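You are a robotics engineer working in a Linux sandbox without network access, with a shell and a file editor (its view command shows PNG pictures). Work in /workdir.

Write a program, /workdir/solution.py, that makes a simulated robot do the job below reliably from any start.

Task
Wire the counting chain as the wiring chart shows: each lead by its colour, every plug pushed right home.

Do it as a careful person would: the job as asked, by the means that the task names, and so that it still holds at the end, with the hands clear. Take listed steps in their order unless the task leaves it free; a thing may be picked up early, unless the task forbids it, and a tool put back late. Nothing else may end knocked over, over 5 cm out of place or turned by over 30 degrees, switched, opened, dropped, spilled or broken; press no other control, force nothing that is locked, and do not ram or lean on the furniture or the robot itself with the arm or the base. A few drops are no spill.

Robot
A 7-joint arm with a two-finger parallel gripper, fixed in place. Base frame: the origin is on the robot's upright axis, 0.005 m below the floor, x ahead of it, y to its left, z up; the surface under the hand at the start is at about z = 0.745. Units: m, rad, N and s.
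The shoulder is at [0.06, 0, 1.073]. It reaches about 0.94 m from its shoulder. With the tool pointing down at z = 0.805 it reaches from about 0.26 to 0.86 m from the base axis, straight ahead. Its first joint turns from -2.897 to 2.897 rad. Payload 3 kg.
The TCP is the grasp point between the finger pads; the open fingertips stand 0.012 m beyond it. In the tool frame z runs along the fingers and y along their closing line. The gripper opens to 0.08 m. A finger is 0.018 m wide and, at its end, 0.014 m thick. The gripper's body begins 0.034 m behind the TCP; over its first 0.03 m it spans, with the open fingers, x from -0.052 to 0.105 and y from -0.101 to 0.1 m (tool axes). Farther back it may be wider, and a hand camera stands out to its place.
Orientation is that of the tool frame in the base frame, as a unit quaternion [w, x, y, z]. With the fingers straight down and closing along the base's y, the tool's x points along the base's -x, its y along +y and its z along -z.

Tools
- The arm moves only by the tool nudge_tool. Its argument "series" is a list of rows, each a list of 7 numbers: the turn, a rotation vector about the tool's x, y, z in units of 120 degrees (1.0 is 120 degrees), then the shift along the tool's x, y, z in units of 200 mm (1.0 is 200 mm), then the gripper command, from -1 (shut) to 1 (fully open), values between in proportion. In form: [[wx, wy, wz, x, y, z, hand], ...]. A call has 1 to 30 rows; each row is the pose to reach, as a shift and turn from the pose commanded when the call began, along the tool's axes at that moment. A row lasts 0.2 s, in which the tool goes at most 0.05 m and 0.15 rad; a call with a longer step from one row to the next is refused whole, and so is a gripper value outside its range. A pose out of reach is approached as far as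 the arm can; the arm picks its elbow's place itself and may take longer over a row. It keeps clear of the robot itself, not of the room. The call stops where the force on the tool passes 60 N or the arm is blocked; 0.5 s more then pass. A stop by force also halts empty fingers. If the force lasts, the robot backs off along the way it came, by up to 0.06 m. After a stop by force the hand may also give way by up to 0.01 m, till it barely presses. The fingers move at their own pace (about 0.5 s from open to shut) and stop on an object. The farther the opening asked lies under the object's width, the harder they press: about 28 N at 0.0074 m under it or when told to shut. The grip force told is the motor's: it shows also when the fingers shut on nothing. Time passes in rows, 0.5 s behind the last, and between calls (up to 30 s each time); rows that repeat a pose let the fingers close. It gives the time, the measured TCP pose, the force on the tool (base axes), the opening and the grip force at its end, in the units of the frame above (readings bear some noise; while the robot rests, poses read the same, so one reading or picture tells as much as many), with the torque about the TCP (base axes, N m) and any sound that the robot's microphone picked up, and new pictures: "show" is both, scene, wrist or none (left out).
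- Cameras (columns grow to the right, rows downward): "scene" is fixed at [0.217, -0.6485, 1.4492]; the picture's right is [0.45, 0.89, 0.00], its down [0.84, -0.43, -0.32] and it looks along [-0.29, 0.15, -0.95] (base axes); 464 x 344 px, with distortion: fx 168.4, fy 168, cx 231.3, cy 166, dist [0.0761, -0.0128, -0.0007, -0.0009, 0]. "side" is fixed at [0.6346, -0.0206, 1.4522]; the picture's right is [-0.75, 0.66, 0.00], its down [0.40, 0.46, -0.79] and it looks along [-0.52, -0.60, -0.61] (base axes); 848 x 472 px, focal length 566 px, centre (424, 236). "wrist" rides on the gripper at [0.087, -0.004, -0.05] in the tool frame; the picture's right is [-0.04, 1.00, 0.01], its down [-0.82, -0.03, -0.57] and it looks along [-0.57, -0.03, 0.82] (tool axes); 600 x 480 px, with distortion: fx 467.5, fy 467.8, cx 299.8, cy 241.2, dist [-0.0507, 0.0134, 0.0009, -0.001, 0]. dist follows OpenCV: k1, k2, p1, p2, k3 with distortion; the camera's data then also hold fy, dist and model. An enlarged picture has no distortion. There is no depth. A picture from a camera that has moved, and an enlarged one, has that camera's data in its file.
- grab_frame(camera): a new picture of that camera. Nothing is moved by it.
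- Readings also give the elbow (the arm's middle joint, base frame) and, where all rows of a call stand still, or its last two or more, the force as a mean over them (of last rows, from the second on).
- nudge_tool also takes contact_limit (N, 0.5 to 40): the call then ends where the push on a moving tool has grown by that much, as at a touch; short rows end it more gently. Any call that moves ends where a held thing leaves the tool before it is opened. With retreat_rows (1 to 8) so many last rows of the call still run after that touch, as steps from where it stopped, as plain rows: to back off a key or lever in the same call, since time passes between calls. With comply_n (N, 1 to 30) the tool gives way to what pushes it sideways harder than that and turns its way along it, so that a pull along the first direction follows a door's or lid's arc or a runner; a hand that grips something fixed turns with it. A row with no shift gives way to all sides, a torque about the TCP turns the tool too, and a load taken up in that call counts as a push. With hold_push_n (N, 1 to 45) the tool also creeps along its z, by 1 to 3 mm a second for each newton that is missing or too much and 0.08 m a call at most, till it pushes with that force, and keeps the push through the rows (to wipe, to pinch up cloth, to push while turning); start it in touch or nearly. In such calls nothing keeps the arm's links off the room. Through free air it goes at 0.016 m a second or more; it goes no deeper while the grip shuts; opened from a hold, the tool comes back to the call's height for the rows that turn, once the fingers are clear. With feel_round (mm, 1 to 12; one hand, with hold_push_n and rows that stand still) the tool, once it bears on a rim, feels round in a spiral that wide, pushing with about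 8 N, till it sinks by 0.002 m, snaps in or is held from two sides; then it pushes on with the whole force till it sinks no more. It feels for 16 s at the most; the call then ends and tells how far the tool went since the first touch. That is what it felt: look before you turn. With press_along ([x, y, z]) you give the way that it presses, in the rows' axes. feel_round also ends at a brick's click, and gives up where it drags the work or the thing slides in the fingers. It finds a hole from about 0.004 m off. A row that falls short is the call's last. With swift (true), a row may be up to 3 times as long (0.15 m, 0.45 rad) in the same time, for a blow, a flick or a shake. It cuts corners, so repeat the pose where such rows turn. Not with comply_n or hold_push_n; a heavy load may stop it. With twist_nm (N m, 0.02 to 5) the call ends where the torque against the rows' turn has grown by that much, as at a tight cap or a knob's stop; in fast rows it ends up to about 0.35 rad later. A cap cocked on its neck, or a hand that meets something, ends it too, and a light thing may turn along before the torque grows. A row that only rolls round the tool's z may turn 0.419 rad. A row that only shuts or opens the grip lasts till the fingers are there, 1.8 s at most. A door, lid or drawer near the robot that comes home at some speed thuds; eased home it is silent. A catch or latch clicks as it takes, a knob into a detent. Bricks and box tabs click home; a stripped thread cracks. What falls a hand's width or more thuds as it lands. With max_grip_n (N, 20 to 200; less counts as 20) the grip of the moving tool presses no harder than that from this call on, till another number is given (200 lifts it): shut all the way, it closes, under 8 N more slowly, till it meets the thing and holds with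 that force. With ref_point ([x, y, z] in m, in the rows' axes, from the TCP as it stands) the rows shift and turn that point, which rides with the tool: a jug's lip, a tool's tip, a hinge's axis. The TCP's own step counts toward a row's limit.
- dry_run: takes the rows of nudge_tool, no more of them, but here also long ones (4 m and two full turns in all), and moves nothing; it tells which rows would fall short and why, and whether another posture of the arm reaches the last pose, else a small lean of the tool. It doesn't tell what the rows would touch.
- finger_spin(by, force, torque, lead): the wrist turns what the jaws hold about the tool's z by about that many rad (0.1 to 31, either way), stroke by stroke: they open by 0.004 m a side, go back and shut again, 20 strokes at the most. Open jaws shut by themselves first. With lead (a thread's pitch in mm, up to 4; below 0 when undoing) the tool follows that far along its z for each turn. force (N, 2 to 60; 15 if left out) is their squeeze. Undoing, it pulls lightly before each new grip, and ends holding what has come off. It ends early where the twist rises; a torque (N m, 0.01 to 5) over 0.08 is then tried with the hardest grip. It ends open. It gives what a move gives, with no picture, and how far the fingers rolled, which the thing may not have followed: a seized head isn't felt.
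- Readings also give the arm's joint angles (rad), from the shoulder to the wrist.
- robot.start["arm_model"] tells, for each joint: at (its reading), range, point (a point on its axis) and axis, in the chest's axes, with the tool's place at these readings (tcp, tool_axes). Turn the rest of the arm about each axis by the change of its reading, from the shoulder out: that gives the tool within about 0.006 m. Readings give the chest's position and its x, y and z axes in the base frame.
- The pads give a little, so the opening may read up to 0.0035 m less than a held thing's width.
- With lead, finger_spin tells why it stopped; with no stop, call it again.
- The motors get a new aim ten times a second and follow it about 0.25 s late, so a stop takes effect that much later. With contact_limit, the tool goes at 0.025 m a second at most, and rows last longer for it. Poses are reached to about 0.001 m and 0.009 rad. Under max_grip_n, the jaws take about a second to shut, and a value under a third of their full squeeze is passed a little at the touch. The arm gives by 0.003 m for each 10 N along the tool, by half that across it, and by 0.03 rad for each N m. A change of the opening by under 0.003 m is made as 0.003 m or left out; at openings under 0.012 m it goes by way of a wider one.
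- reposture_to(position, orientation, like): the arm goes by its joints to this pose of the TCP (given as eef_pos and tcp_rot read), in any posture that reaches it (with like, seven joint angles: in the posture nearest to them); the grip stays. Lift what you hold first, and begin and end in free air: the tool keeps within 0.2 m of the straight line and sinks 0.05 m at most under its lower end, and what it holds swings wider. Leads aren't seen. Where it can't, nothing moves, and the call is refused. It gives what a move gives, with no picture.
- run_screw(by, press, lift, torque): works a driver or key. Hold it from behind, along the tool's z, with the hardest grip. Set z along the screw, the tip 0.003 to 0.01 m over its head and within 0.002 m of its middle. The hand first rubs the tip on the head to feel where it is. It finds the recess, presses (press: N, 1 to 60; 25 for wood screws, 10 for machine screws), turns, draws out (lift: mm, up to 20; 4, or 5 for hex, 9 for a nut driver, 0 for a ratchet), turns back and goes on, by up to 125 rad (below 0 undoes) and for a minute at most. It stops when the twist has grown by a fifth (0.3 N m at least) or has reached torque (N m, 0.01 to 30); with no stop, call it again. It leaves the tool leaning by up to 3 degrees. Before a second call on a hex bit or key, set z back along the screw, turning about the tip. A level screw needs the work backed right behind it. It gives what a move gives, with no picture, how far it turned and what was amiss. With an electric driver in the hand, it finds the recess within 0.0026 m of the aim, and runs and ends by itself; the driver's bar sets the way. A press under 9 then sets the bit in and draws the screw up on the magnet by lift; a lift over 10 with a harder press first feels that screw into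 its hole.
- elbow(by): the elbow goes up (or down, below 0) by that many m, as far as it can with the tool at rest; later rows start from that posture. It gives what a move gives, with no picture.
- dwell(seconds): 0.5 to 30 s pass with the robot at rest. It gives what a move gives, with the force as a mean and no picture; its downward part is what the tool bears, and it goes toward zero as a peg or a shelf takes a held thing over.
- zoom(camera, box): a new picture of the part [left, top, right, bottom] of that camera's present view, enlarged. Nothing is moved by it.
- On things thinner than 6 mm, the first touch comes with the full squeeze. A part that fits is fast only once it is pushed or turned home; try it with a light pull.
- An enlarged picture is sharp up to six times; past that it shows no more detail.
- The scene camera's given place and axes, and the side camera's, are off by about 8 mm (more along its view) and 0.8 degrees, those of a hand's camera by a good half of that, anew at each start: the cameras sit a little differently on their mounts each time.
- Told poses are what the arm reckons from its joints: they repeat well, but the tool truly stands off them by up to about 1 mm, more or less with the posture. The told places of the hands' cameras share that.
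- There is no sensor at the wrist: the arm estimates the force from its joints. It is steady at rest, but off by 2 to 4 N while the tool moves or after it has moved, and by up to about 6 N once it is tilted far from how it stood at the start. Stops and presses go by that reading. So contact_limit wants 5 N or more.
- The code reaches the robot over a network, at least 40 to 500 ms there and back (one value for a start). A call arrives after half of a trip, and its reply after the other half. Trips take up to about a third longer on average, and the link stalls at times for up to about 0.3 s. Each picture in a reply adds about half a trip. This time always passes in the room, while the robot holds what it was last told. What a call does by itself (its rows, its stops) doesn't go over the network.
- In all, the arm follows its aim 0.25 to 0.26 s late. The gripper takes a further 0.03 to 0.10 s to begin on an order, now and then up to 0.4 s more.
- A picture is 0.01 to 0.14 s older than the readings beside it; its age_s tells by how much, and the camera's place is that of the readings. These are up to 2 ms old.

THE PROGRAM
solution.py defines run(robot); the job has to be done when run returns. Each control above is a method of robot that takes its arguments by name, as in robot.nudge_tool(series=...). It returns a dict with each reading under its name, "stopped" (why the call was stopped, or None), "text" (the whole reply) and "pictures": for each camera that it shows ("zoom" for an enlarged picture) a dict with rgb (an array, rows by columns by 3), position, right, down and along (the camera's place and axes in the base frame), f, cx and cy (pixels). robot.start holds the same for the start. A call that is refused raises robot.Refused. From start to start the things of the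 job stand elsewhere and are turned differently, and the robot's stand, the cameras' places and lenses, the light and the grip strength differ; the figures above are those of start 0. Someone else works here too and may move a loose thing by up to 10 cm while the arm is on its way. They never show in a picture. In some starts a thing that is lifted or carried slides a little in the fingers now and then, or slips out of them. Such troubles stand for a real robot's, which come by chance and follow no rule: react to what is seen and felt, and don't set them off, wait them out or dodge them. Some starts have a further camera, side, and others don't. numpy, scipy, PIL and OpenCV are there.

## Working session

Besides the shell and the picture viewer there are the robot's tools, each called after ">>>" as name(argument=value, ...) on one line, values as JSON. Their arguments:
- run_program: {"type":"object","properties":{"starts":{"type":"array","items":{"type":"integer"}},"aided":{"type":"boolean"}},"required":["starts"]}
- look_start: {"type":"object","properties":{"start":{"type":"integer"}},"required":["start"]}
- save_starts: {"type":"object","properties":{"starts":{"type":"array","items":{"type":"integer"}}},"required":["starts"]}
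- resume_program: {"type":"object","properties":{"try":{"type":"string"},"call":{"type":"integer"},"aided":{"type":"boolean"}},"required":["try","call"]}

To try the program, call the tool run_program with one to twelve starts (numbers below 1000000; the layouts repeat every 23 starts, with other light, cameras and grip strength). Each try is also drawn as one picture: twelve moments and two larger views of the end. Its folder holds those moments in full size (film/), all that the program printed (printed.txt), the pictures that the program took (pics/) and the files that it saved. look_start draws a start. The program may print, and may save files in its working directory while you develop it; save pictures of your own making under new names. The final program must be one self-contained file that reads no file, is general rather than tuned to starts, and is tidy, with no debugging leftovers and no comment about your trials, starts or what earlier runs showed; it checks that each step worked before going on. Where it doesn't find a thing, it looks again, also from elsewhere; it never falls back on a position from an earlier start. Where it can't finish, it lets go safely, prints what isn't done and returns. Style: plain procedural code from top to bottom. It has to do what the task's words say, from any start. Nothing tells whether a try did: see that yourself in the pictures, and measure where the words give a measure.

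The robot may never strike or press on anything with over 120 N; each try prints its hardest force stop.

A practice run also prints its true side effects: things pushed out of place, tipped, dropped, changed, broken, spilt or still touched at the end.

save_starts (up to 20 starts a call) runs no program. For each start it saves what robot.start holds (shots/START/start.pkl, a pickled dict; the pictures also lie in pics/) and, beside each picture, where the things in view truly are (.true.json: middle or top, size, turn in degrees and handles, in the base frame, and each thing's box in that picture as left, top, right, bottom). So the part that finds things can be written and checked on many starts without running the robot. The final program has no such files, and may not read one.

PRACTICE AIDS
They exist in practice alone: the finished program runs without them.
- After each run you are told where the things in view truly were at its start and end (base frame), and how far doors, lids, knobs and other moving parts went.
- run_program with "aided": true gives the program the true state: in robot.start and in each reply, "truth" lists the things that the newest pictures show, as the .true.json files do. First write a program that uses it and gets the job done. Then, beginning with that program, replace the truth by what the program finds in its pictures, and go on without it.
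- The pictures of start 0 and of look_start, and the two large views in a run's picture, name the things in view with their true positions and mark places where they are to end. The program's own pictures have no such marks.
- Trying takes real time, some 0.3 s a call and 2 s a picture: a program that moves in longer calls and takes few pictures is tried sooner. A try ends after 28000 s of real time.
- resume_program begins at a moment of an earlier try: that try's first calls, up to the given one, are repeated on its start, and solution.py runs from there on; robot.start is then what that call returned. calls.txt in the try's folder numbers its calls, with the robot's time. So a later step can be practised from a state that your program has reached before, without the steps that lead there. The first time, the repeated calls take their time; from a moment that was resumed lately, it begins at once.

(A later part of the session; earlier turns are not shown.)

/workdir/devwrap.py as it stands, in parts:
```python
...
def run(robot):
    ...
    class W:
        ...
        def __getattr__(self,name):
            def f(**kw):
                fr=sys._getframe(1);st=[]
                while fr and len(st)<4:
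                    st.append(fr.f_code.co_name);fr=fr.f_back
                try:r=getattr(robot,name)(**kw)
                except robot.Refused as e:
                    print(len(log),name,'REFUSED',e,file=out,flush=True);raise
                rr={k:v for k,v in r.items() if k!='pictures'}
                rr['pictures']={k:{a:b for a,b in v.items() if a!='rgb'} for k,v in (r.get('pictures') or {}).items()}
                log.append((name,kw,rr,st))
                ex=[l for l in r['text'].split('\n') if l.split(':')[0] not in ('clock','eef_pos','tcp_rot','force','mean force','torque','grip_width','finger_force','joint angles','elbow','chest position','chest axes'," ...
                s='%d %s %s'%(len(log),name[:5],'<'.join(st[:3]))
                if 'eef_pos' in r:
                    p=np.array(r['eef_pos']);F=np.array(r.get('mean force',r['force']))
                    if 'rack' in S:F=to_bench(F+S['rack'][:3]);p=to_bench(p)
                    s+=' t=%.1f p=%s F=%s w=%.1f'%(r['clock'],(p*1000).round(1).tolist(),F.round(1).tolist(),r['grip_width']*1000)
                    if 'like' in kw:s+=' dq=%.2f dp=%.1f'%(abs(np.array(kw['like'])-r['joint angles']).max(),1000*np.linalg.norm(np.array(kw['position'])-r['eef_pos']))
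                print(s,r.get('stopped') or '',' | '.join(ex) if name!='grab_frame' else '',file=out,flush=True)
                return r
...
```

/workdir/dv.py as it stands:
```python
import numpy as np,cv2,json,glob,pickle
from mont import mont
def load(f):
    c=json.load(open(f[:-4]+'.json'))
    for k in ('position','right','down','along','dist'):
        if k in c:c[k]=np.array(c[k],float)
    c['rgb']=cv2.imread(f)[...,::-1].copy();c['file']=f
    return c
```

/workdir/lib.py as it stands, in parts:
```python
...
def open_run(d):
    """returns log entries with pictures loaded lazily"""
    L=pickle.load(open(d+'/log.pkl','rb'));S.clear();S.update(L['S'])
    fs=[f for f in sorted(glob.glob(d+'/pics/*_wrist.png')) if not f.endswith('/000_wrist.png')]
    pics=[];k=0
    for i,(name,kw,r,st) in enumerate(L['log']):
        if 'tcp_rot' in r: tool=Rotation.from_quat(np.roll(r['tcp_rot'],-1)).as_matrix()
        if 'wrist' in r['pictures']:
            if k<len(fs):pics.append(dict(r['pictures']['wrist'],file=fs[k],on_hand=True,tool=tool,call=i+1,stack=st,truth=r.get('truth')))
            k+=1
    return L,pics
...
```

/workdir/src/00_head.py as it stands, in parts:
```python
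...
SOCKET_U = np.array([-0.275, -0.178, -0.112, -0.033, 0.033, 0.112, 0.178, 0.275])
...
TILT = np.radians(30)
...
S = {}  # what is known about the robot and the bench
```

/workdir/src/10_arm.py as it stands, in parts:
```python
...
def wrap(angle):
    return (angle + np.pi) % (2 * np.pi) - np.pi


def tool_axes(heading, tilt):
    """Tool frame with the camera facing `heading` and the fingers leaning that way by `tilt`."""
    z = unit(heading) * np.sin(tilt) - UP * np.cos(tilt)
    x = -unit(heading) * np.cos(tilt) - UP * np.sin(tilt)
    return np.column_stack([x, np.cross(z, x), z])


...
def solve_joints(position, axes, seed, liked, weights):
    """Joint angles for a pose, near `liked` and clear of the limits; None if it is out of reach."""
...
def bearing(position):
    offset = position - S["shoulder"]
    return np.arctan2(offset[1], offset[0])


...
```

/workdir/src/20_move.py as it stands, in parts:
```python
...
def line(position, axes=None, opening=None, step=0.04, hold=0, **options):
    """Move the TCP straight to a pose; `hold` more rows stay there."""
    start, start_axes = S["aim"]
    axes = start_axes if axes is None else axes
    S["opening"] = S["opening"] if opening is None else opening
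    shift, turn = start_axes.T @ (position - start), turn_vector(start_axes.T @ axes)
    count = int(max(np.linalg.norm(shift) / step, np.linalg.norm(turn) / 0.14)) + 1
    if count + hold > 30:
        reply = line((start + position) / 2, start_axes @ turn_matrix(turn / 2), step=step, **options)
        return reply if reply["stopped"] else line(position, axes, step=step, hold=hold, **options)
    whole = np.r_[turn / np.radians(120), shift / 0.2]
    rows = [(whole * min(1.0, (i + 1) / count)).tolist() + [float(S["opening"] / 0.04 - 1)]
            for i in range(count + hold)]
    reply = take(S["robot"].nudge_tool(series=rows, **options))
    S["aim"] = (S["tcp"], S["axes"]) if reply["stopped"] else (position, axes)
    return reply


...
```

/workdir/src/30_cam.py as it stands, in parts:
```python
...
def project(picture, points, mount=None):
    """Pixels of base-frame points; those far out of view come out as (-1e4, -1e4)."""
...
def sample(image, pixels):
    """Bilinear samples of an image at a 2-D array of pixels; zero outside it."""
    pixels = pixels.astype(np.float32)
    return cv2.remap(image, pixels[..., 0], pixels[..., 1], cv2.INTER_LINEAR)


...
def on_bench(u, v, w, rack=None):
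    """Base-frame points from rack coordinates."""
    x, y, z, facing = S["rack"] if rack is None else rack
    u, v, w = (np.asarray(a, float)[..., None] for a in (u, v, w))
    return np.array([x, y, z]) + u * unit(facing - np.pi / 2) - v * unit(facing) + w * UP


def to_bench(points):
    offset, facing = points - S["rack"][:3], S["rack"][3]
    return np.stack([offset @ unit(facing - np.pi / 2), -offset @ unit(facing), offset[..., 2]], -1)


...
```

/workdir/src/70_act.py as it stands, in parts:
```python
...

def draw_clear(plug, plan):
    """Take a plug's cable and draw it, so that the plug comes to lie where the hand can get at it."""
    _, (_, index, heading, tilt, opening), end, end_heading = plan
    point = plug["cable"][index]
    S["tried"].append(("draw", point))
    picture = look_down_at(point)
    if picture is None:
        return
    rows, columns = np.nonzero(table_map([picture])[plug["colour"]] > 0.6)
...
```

View /workdir/v/a.png

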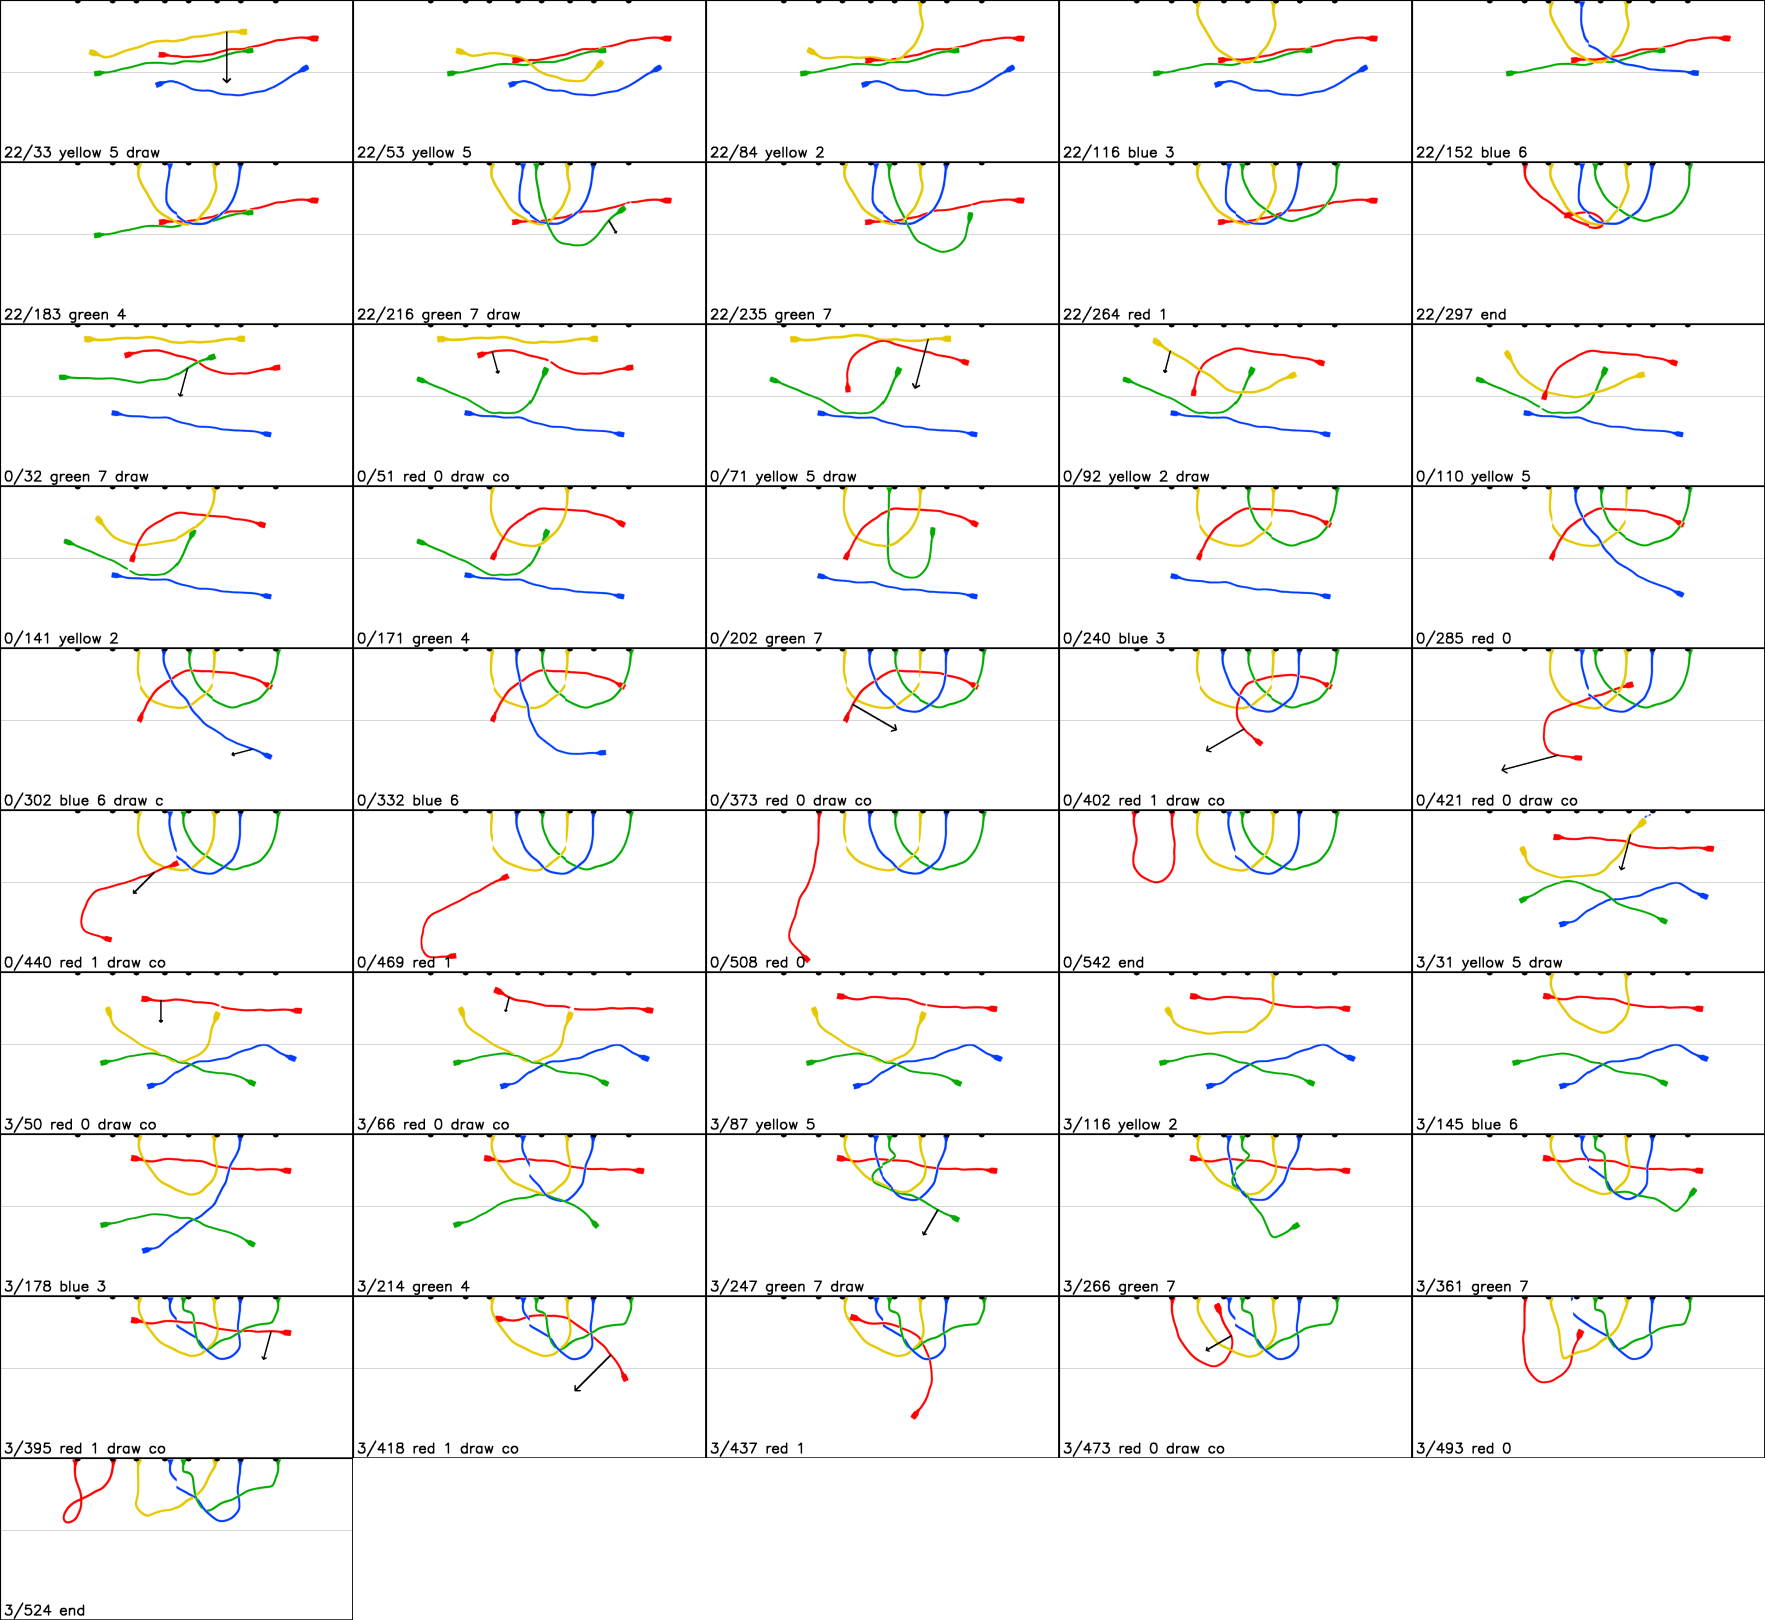

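```bash
cd /workdir && cat > judge.py <<'E'
from lib import *
# seated positions from the last truth of aided runs, in the program's rack frame
for d in sys.argv[1:]:
    L,pics=open_run(d);T={}
    for p in pics[-2:]:
        for t in p['truth'] or []:
            if 'plug' in t['name']:
                b=to_bench(np.array(t['middle']));k=abs(SOCKET_U-b[0]).argmin();T[k,t['name'][0]]=((b-[SOCKET_U[k],0,0])*1000).round(1).tolist()
    print(d,' '.join(f'{k}{c}{v}' for (k,c),v in sorted(T.items())))
E
python3 - <<'E'
from lib import *
L,pics=open_run('runs/009_start0');print(str(pics[-1]['truth'])[:600])
for d in (22,0,3):
    L,pics=open_run(f'runs/009_start{d}')
    print(d,' '.join((f"{r['grip_width']*1000:.1f}" if r['grip_width']<.013 else '|') for n,kw,r,st in L['log'] if n=='nudge_tool' and st[1]=='draw_clear'))
ims=[]
for d in sorted(glob.glob('runs/00[678]_start*'),key=lambda d:int(d.split('start')[1])):
    L,pics=open_run(d);k=int(d.split('start')[1])
    s=pickle.load(open(f'shots/{k}/start.pkl','rb'))
    u,v=np.meshgrid(np.arange(-.8,.8,.005),np.arange(-.1,.85,.005));P=on_bench(u,v,0)
    im=sample(s['pictures']['scene']['rgb'],project(s['pictures']['scene'],P))[...,::-1].copy()
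    cv2.rectangle(im,(int(.35/.005),20),(int(1.25/.005),int(.55/.005)),(255,0,255),1);cv2.putText(im,str(k),(5,20),0,.7,(0,255,255),2)
    ims.append(im)
while len(ims)%5: ims.append(ims[0]*0+255)
cv2.imwrite('v/a.jpg',np.vstack([np.hstack(ims[i:i+5]) for i in range(0,len(ims),5)]))
E
```

```text
[{'name': 'red lead', 'centre': [0.406, -0.57, 0.767], 'corners': [[0.461, -0.657, 0.79], [0.442, -0.516, 0.751], [0.368, -0.514, 0.752], [0.364, -0.663, 0.79]], 'top_z': 0.79}, {'name': 'red plug', 'centre': [0.463, -0.685, 0.79], 'size': [0.014, 0.014, 0.042], 'yaw': -49.0, 'tilt': 90, 'foot_top_z': [0.783, 0.797]}, {'name': 'red plug', 'centre': [0.366, -0.691, 0.79], 'size': [0.014, 0.014, 0.042], 'yaw': 92.0, 'tilt': 90, 'foot_top_z': [0.783, 0.797]}, {'name': 'yellow lead', 'centre': [0.183, -0.597, 0.766], 'corners': [[0.299, -0.668, 0.79], [0.26, -0.575, 0.761], [0.097, -0.591, 0.761],
22 | 2.7 2.7 2.7 2.7 2.7 | | 3.0 3.0 3.0 3.0 3.0 |
0 | 2.7 2.7 2.7 2.7 2.7 | | 2.6 2.6 2.6 2.6 2.6 | | 2.7 2.7 2.6 2.6 2.6 | | 2.6 2.6 2.6 2.6 2.6 | | 2.8 2.8 2.8 2.8 2.8 | | 2.9 2.9 2.9 2.9 2.9 | | 2.8 2.8 2.8 2.8 2.8 | | 3.0 3.0 3.0 3.0 3.0 | | 2.9 2.9 2.9 2.9 2.9 |
3 | 1.9 1.9 1.9 1.9 1.9 | | 0.8 | | 2.3 2.3 2.3 2.3 2.3 | | 1.9 1.9 1.9 1.9 1.9 | | 1.9 1.9 1.9 1.9 1.9 | | 1.9 1.9 1.9 1.9 1.9 | | 1.9 1.9 1.9 1.9 1.9 |
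```

View /workdir/v/a.jpg

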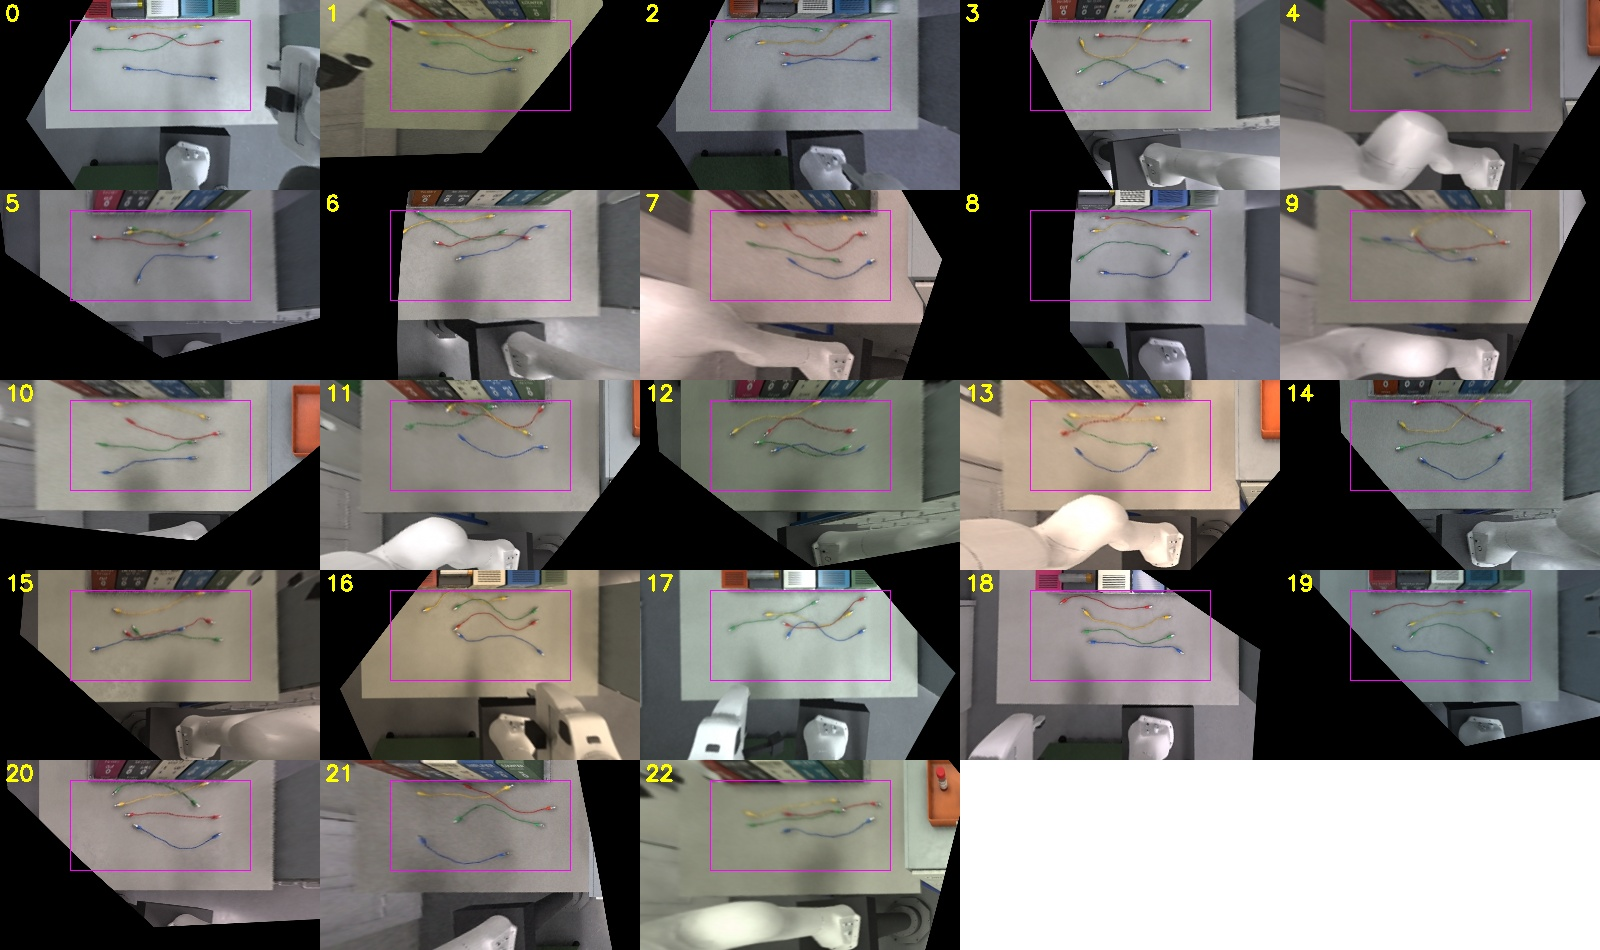

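```bash
cd /workdir && sed -i "s/t\['middle'\]/t['centre']/" judge.py && python3 judge.py runs/009_start*; cat > t_ik2.py <<'E'
from lib import *
def post(position,axes,W):
    azimuth = bearing(position)
    heading = np.arctan2(-axes[0, 1], axes[1, 1])
    low,high=S["model"]["range"].T
    middle = S["model"]["range"][6].mean()
    liked = np.array([azimuth, 0.4, 0.0, 2.0, 0.0, 0.6, middle + wrap(azimuth - heading - middle)])
    out=[]
    for swivel in (0.0, 0.8, -0.8):
        seed = liked + swivel * np.array([-1, 0, 1, 0, 0, 0, 0])
        j = solve_joints(position, axes, seed, liked, W)
        if j is not None and abs(j[2])<1.7 and abs(j[4])<1.8:
            out.append(((W*(j-liked)**2).sum()+100*(np.maximum(0,.2-np.minimum(j-low,high-j))**2).sum(),j))
    return min(out,key=lambda x:x[0])[1] if out else None
for d in (3,0):
  L,pics=open_run(f'runs/009_start{d}');low,high=S["model"]["range"].T;print(d,to_bench(S['shoulder']),S['rack'][3])
  for u,v in ((.16,.26),(-.2,.22),(.3,.17)):
    for h in (-120,-90,-60,-30,0,30,60,90,120):
        ax=tool_axes(S['rack'][3]+np.radians(h),TILT);s=f'{u} {v} {h:4d}'
        for W in (np.array([.2,0,.3,0,2,0,0]),):
            j=post(on_bench(u,v,.015),ax,W)
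            if j is None:s+=' None';continue
            k=j
            for w in (.06,.11,.16):
                k=solve_joints(on_bench(u,v,w),ax,k,k,np.ones(7)) if k is not None else None
            s+=f' {j.round(1)} m={np.minimum(j-low,high-j).min():.2f} top {None if k is None else k.round(1)}'
        print(s)
E
python3 t_ik2.py
```

```text
runs/009_start0 0r[0.4, 9.6, 45.1] 1r[0.6, 10.3, 45.1] 2y[-0.3, 9.8, 45.1] 3b[-0.0, 9.2, 45.1] 4g[0.0, 10.7, 45.1] 5y[0.2, 10.2, 45.1] 6b[0.4, 9.7, 45.1] 7g[0.7, 9.4, 45.1]
runs/009_start22 1r[-0.5, 12.3, 44.5] 2r[39.3, 151.0, 6.5] 2y[-0.5, 11.2, 44.5] 3b[-0.3, 11.2, 44.5] 4g[-1.1, 12.2, 43.5] 5y[-1.0, 11.2, 44.5] 6b[-0.8, 12.1, 44.5] 7g[-0.7, 12.0, 44.5]
runs/009_start3 0r[-0.5, 10.0, 44.6] 1r[0.1, 10.7, 44.6] 2y[-0.5, 10.7, 44.6] 3b[-0.1, 10.3, 44.6] 4g[0.3, 10.3, 45.6] 5y[0.8, 10.8, 44.6] 6b[0.1, 9.9, 44.6] 7g[-0.4, 9.7, 44.6]
3 [0.19737089 0.69251006 0.32436808] -0.10627719063437908
0.16 0.26 -120 [ 1.2  0.9 -1.   2.3  0.6  0.8  1.9] m=0.13 top [ 1.5  0.8 -1.4  2.4  0.4  1.1  1.9]
0.16 0.26  -90 [ 1.1  0.7 -0.8  2.5  0.1  0.4  1.9] m=0.15 top [ 1.7  0.5 -1.5  2.5 -0.1  0.7  1.9]
0.16 0.26  -60 [ 1.1  0.7 -0.9  2.6  0.  -0.   1.6] m=0.40 top [ 1.8  0.5 -1.6  2.7 -0.   0.3  1.4]
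0.16 0.26  -30 [ 0.9  0.7 -0.7  2.7  0.1 -0.4  0.9] m=0.14 top [ 1.8  0.4 -1.6  2.8  0.2 -0.   0.6]
0.16 0.26    0 None
0.16 0.26   30 None
0.16 0.26   60 [-1.1  0.7  0.8  2.7 -0.  -0.2 -1.4] m=0.36 top [-1.9  0.5  1.6  2.8 -0.1  0.2 -1.2]
0.16 0.26   90 [-1.1  0.7  0.8  2.5  0.1  0.3 -1.9] m=0.50 top [-1.8  0.4  1.6  2.6  0.2  0.6 -1.8]
0.16 0.26  120 [-0.8  0.6  0.6  2.4  0.1  0.6 -2.3] m=0.65 top [-1.   0.1  0.8  2.4  0.4  1.  -2.4]
-0.2 0.22 -120 [ 0.7  0.9 -0.1  1.4 -0.   1.3 -3.4] m=0.22 top [ 0.8  0.7 -0.2  1.4 -0.1  1.5 -3.5]
-0.2 0.22  -90 [ 1.5  1.4 -1.1  1.5  0.8  1.3  2. ] m=0.11 top [ 1.6  1.2 -1.3  1.6  0.7  1.5  1.9]
-0.2 0.22  -60 [ 1.3  0.9 -0.7  1.8  0.   0.8  1.9] m=0.15 top [ 1.4  0.7 -0.8  1.8 -0.1  1.   1.9]
-0.2 0.22  -30 [ 1.3  0.9 -0.7  2.  -0.1  0.4  1.6] m=0.51 top [ 1.5  0.6 -0.9  2.1 -0.2  0.6  1.5]
-0.2 0.22    0 [ 1.3  0.8 -0.6  2.1 -0.  -0.   1. ] m=0.54 top [ 1.5  0.5 -0.8  2.2 -0.1  0.2  1. ]
-0.2 0.22   30 [ 0.8  0.7 -0.2  2.2  0.  -0.3  0.3] m=0.30 top [ 0.9  0.4 -0.3  2.3 -0.  -0.   0.3]
-0.2 0.22   60 [ 0.2  0.8  0.4  2.2 -0.  -0.2 -0.5] m=0.35 top [-0.   0.4  0.6  2.3  0.   0.  -0.5]
-0.2 0.22   90 [-0.1  0.9  0.7  2.1  0.   0.1 -1.2] m=0.66 top [-0.3  0.5  0.9  2.2  0.1  0.3 -1.2]
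-0.2 0.22  120 [-0.1  0.9  0.6  1.9  0.1  0.5 -1.7] m=0.85 top [-0.3  0.6  0.8  2.   0.2  0.7 -1.7]
0.3 0.17 -120 [ 0.7  0.9 -0.8  2.1  0.3  0.7  1.9] m=0.14 top [ 0.9  0.6 -1.1  2.1  0.1  0.9  1.9]
0.3 0.17  -90 [ 0.6  0.8 -0.8  2.3 -0.1  0.3  1.7] m=0.33 top [ 0.9  0.4 -1.1  2.3 -0.2  0.6  1.7]
0.3 0.17  -60 [ 0.6  0.8 -0.7  2.4  0.  -0.1  1.2] m=0.50 top [ 1.   0.5 -1.2  2.5 -0.1  0.2  1.1]
0.3 0.17  -30 [ 0.2  0.7 -0.4  2.5  0.1 -0.4  0.5] m=0.17 top [ 0.7  0.3 -0.9  2.6  0.1 -0.1  0.4]
0.3 0.17    0 [-0.6  0.6  0.2  2.5 -0.  -0.5 -0.3] m=0.12 top [-1.   0.2  0.7  2.6 -0.1 -0.1 -0.2]
0.3 0.17   30 [-1.1  0.8  0.7  2.4 -0.  -0.2 -1. ] m=0.40 top [-1.6  0.4  1.2  2.5  0.1  0.1 -1. ]
0.3 0.17   60 [-1.2  0.8  0.8  2.3  0.   0.2 -1.6] m=0.74 top [-1.6  0.5  1.2  2.4  0.2  0.5 -1.6]
0.3 0.17   90 [-1.1  0.7  0.6  2.1  0.1  0.6 -2.1] m=0.91 top [-1.2  0.4  0.8  2.2  0.3  0.9 -2.1]
0.3 0.17  120 [-0.8  0.7  0.4  1.9  0.1  0.9 -2.5] m=1.01 top [-0.8  0.4  0.5  2.   0.2  1.2 -2.5]
0 [0.08035675 0.72064426 0.32798858] -1.502175390613676
0.16 0.26 -120 [-0.6  0.8 -0.9  2.3  0.3  0.6  1.9] m=0.14 top [-0.2  0.6 -1.3  2.3  0.2  0.9  1.9]
0.16 0.26  -90 [-0.6  0.7 -0.8  2.5 -0.1  0.2  1.8] m=0.28 top [-0.1  0.4 -1.4  2.5 -0.2  0.6  1.8]
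0.16 0.26  -60 [-0.7  0.7 -0.8  2.6  0.  -0.2  1.3] m=0.40 top [-0.   0.5 -1.5  2.7  0.   0.2  1.1]
0.16 0.26  -30 None
0.16 0.26    0 None
0.16 0.26   30 [-2.6  0.7  0.7  2.6 -0.1 -0.3 -1. ] m=0.25 top None
0.16 0.26   60 [-2.7  0.7  0.8  2.5  0.1  0.1 -1.7] m=0.14 top [-2.7  0.1  0.9  2.5  0.9  0.6 -2. ]
0.16 0.26   90 [-2.6  0.7  0.7  2.4  0.1  0.5 -2.1] m=0.28 top [-2.7  0.2  0.9  2.4  0.5  0.8 -2.2]
0.16 0.26  120 [-2.2  0.6  0.4  2.2  0.1  0.8 -2.5] m=0.62 top [-2.3  0.3  0.5  2.2  0.3  1.1 -2.5]
-0.2 0.22 -120 [-0.8  0.8 -0.1  1.7 -0.2  1.1 -3.5] m=0.15 top [-0.9  0.5  0.   1.7 -0.2  1.4 -3.5]
-0.2 0.22  -90 [-0.1  1.1 -0.9  1.8  0.5  1.   1.9] m=0.13 top [ 0.1  0.9 -1.1  1.9  0.4  1.2  1.9]
-0.2 0.22  -60 [-0.2  0.8 -0.7  2.  -0.1  0.5  1.9] m=0.19 top [-0.1  0.5 -0.8  2.1 -0.2  0.8  1.9]
-0.2 0.22  -30 [-0.2  0.8 -0.7  2.2 -0.   0.1  1.4] m=0.68 top [ 0.1  0.5 -1.   2.3 -0.2  0.4  1.4]
-0.2 0.22    0 [-0.4  0.8 -0.5  2.3  0.  -0.2  0.8] m=0.34 top [-0.   0.4 -0.9  2.4 -0.   0.   0.7]
-0.2 0.22   30 [-1.   0.7  0.   2.3 -0.  -0.4 -0. ] m=0.18 top [-1.   0.3  0.   2.5 -0.  -0.1 -0. ]
-0.2 0.22   60 [-1.6  0.8  0.5  2.3 -0.  -0.2 -0.8] m=0.35 top [-2.   0.4  0.9  2.4  0.   0.  -0.7]
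-0.2 0.22   90 [-1.8  0.8  0.7  2.2  0.   0.1 -1.4] m=0.72 top [-2.1  0.5  1.   2.3  0.2  0.4 -1.4]
-0.2 0.22  120 [-1.7  0.8  0.6  2.   0.1  0.6 -1.9] m=0.91 top [-1.9  0.5  0.8  2.1  0.2  0.8 -1.9]
0.3 0.17 -120 [-1.1  0.9 -0.7  1.9  0.   0.7  1.9] m=0.15 top [-1.   0.6 -0.8  2.  -0.1  0.9  1.9]
0.3 0.17  -90 [-1.1  0.9 -0.7  2.1 -0.1  0.3  1.6] m=0.52 top [-0.9  0.5 -0.9  2.2 -0.2  0.5  1.5]
0.3 0.17  -60 [-1.2  0.8 -0.6  2.2  0.  -0.1  1. ] m=0.47 top [-0.9  0.5 -0.9  2.3 -0.1  0.1  0.9]
0.3 0.17  -30 [-1.7  0.7 -0.2  2.3  0.  -0.3  0.2] m=0.23 top [-1.5  0.3 -0.3  2.4  0.  -0.1  0.2]
0.3 0.17    0 [-2.4  0.8  0.4  2.3 -0.  -0.3 -0.6] m=0.31 top [-2.6  0.4  0.7  2.4  0.   0.  -0.5]
0.3 0.17   30 [-2.7  0.8  0.7  2.2  0.   0.1 -1.3] m=0.20 top [-2.7  0.4  0.8  2.2  0.4  0.3 -1.4]
0.3 0.17   60 [-2.6  0.8  0.7  2.   0.1  0.5 -1.8] m=0.22 top [-2.7  0.5  0.8  2.1  0.3  0.7 -1.8]
0.3 0.17   90 [-2.4  0.8  0.5  1.8  0.1  0.8 -2.2] m=0.42 top [-2.5  0.6  0.6  1.9  0.2  1.1 -2.2]
0.3 0.17  120 [-2.2  0.9  0.3  1.6  0.1  1.1 -2.6] m=0.67 top [-2.2  0.6  0.3  1.6  0.1  1.4 -2.6]
```

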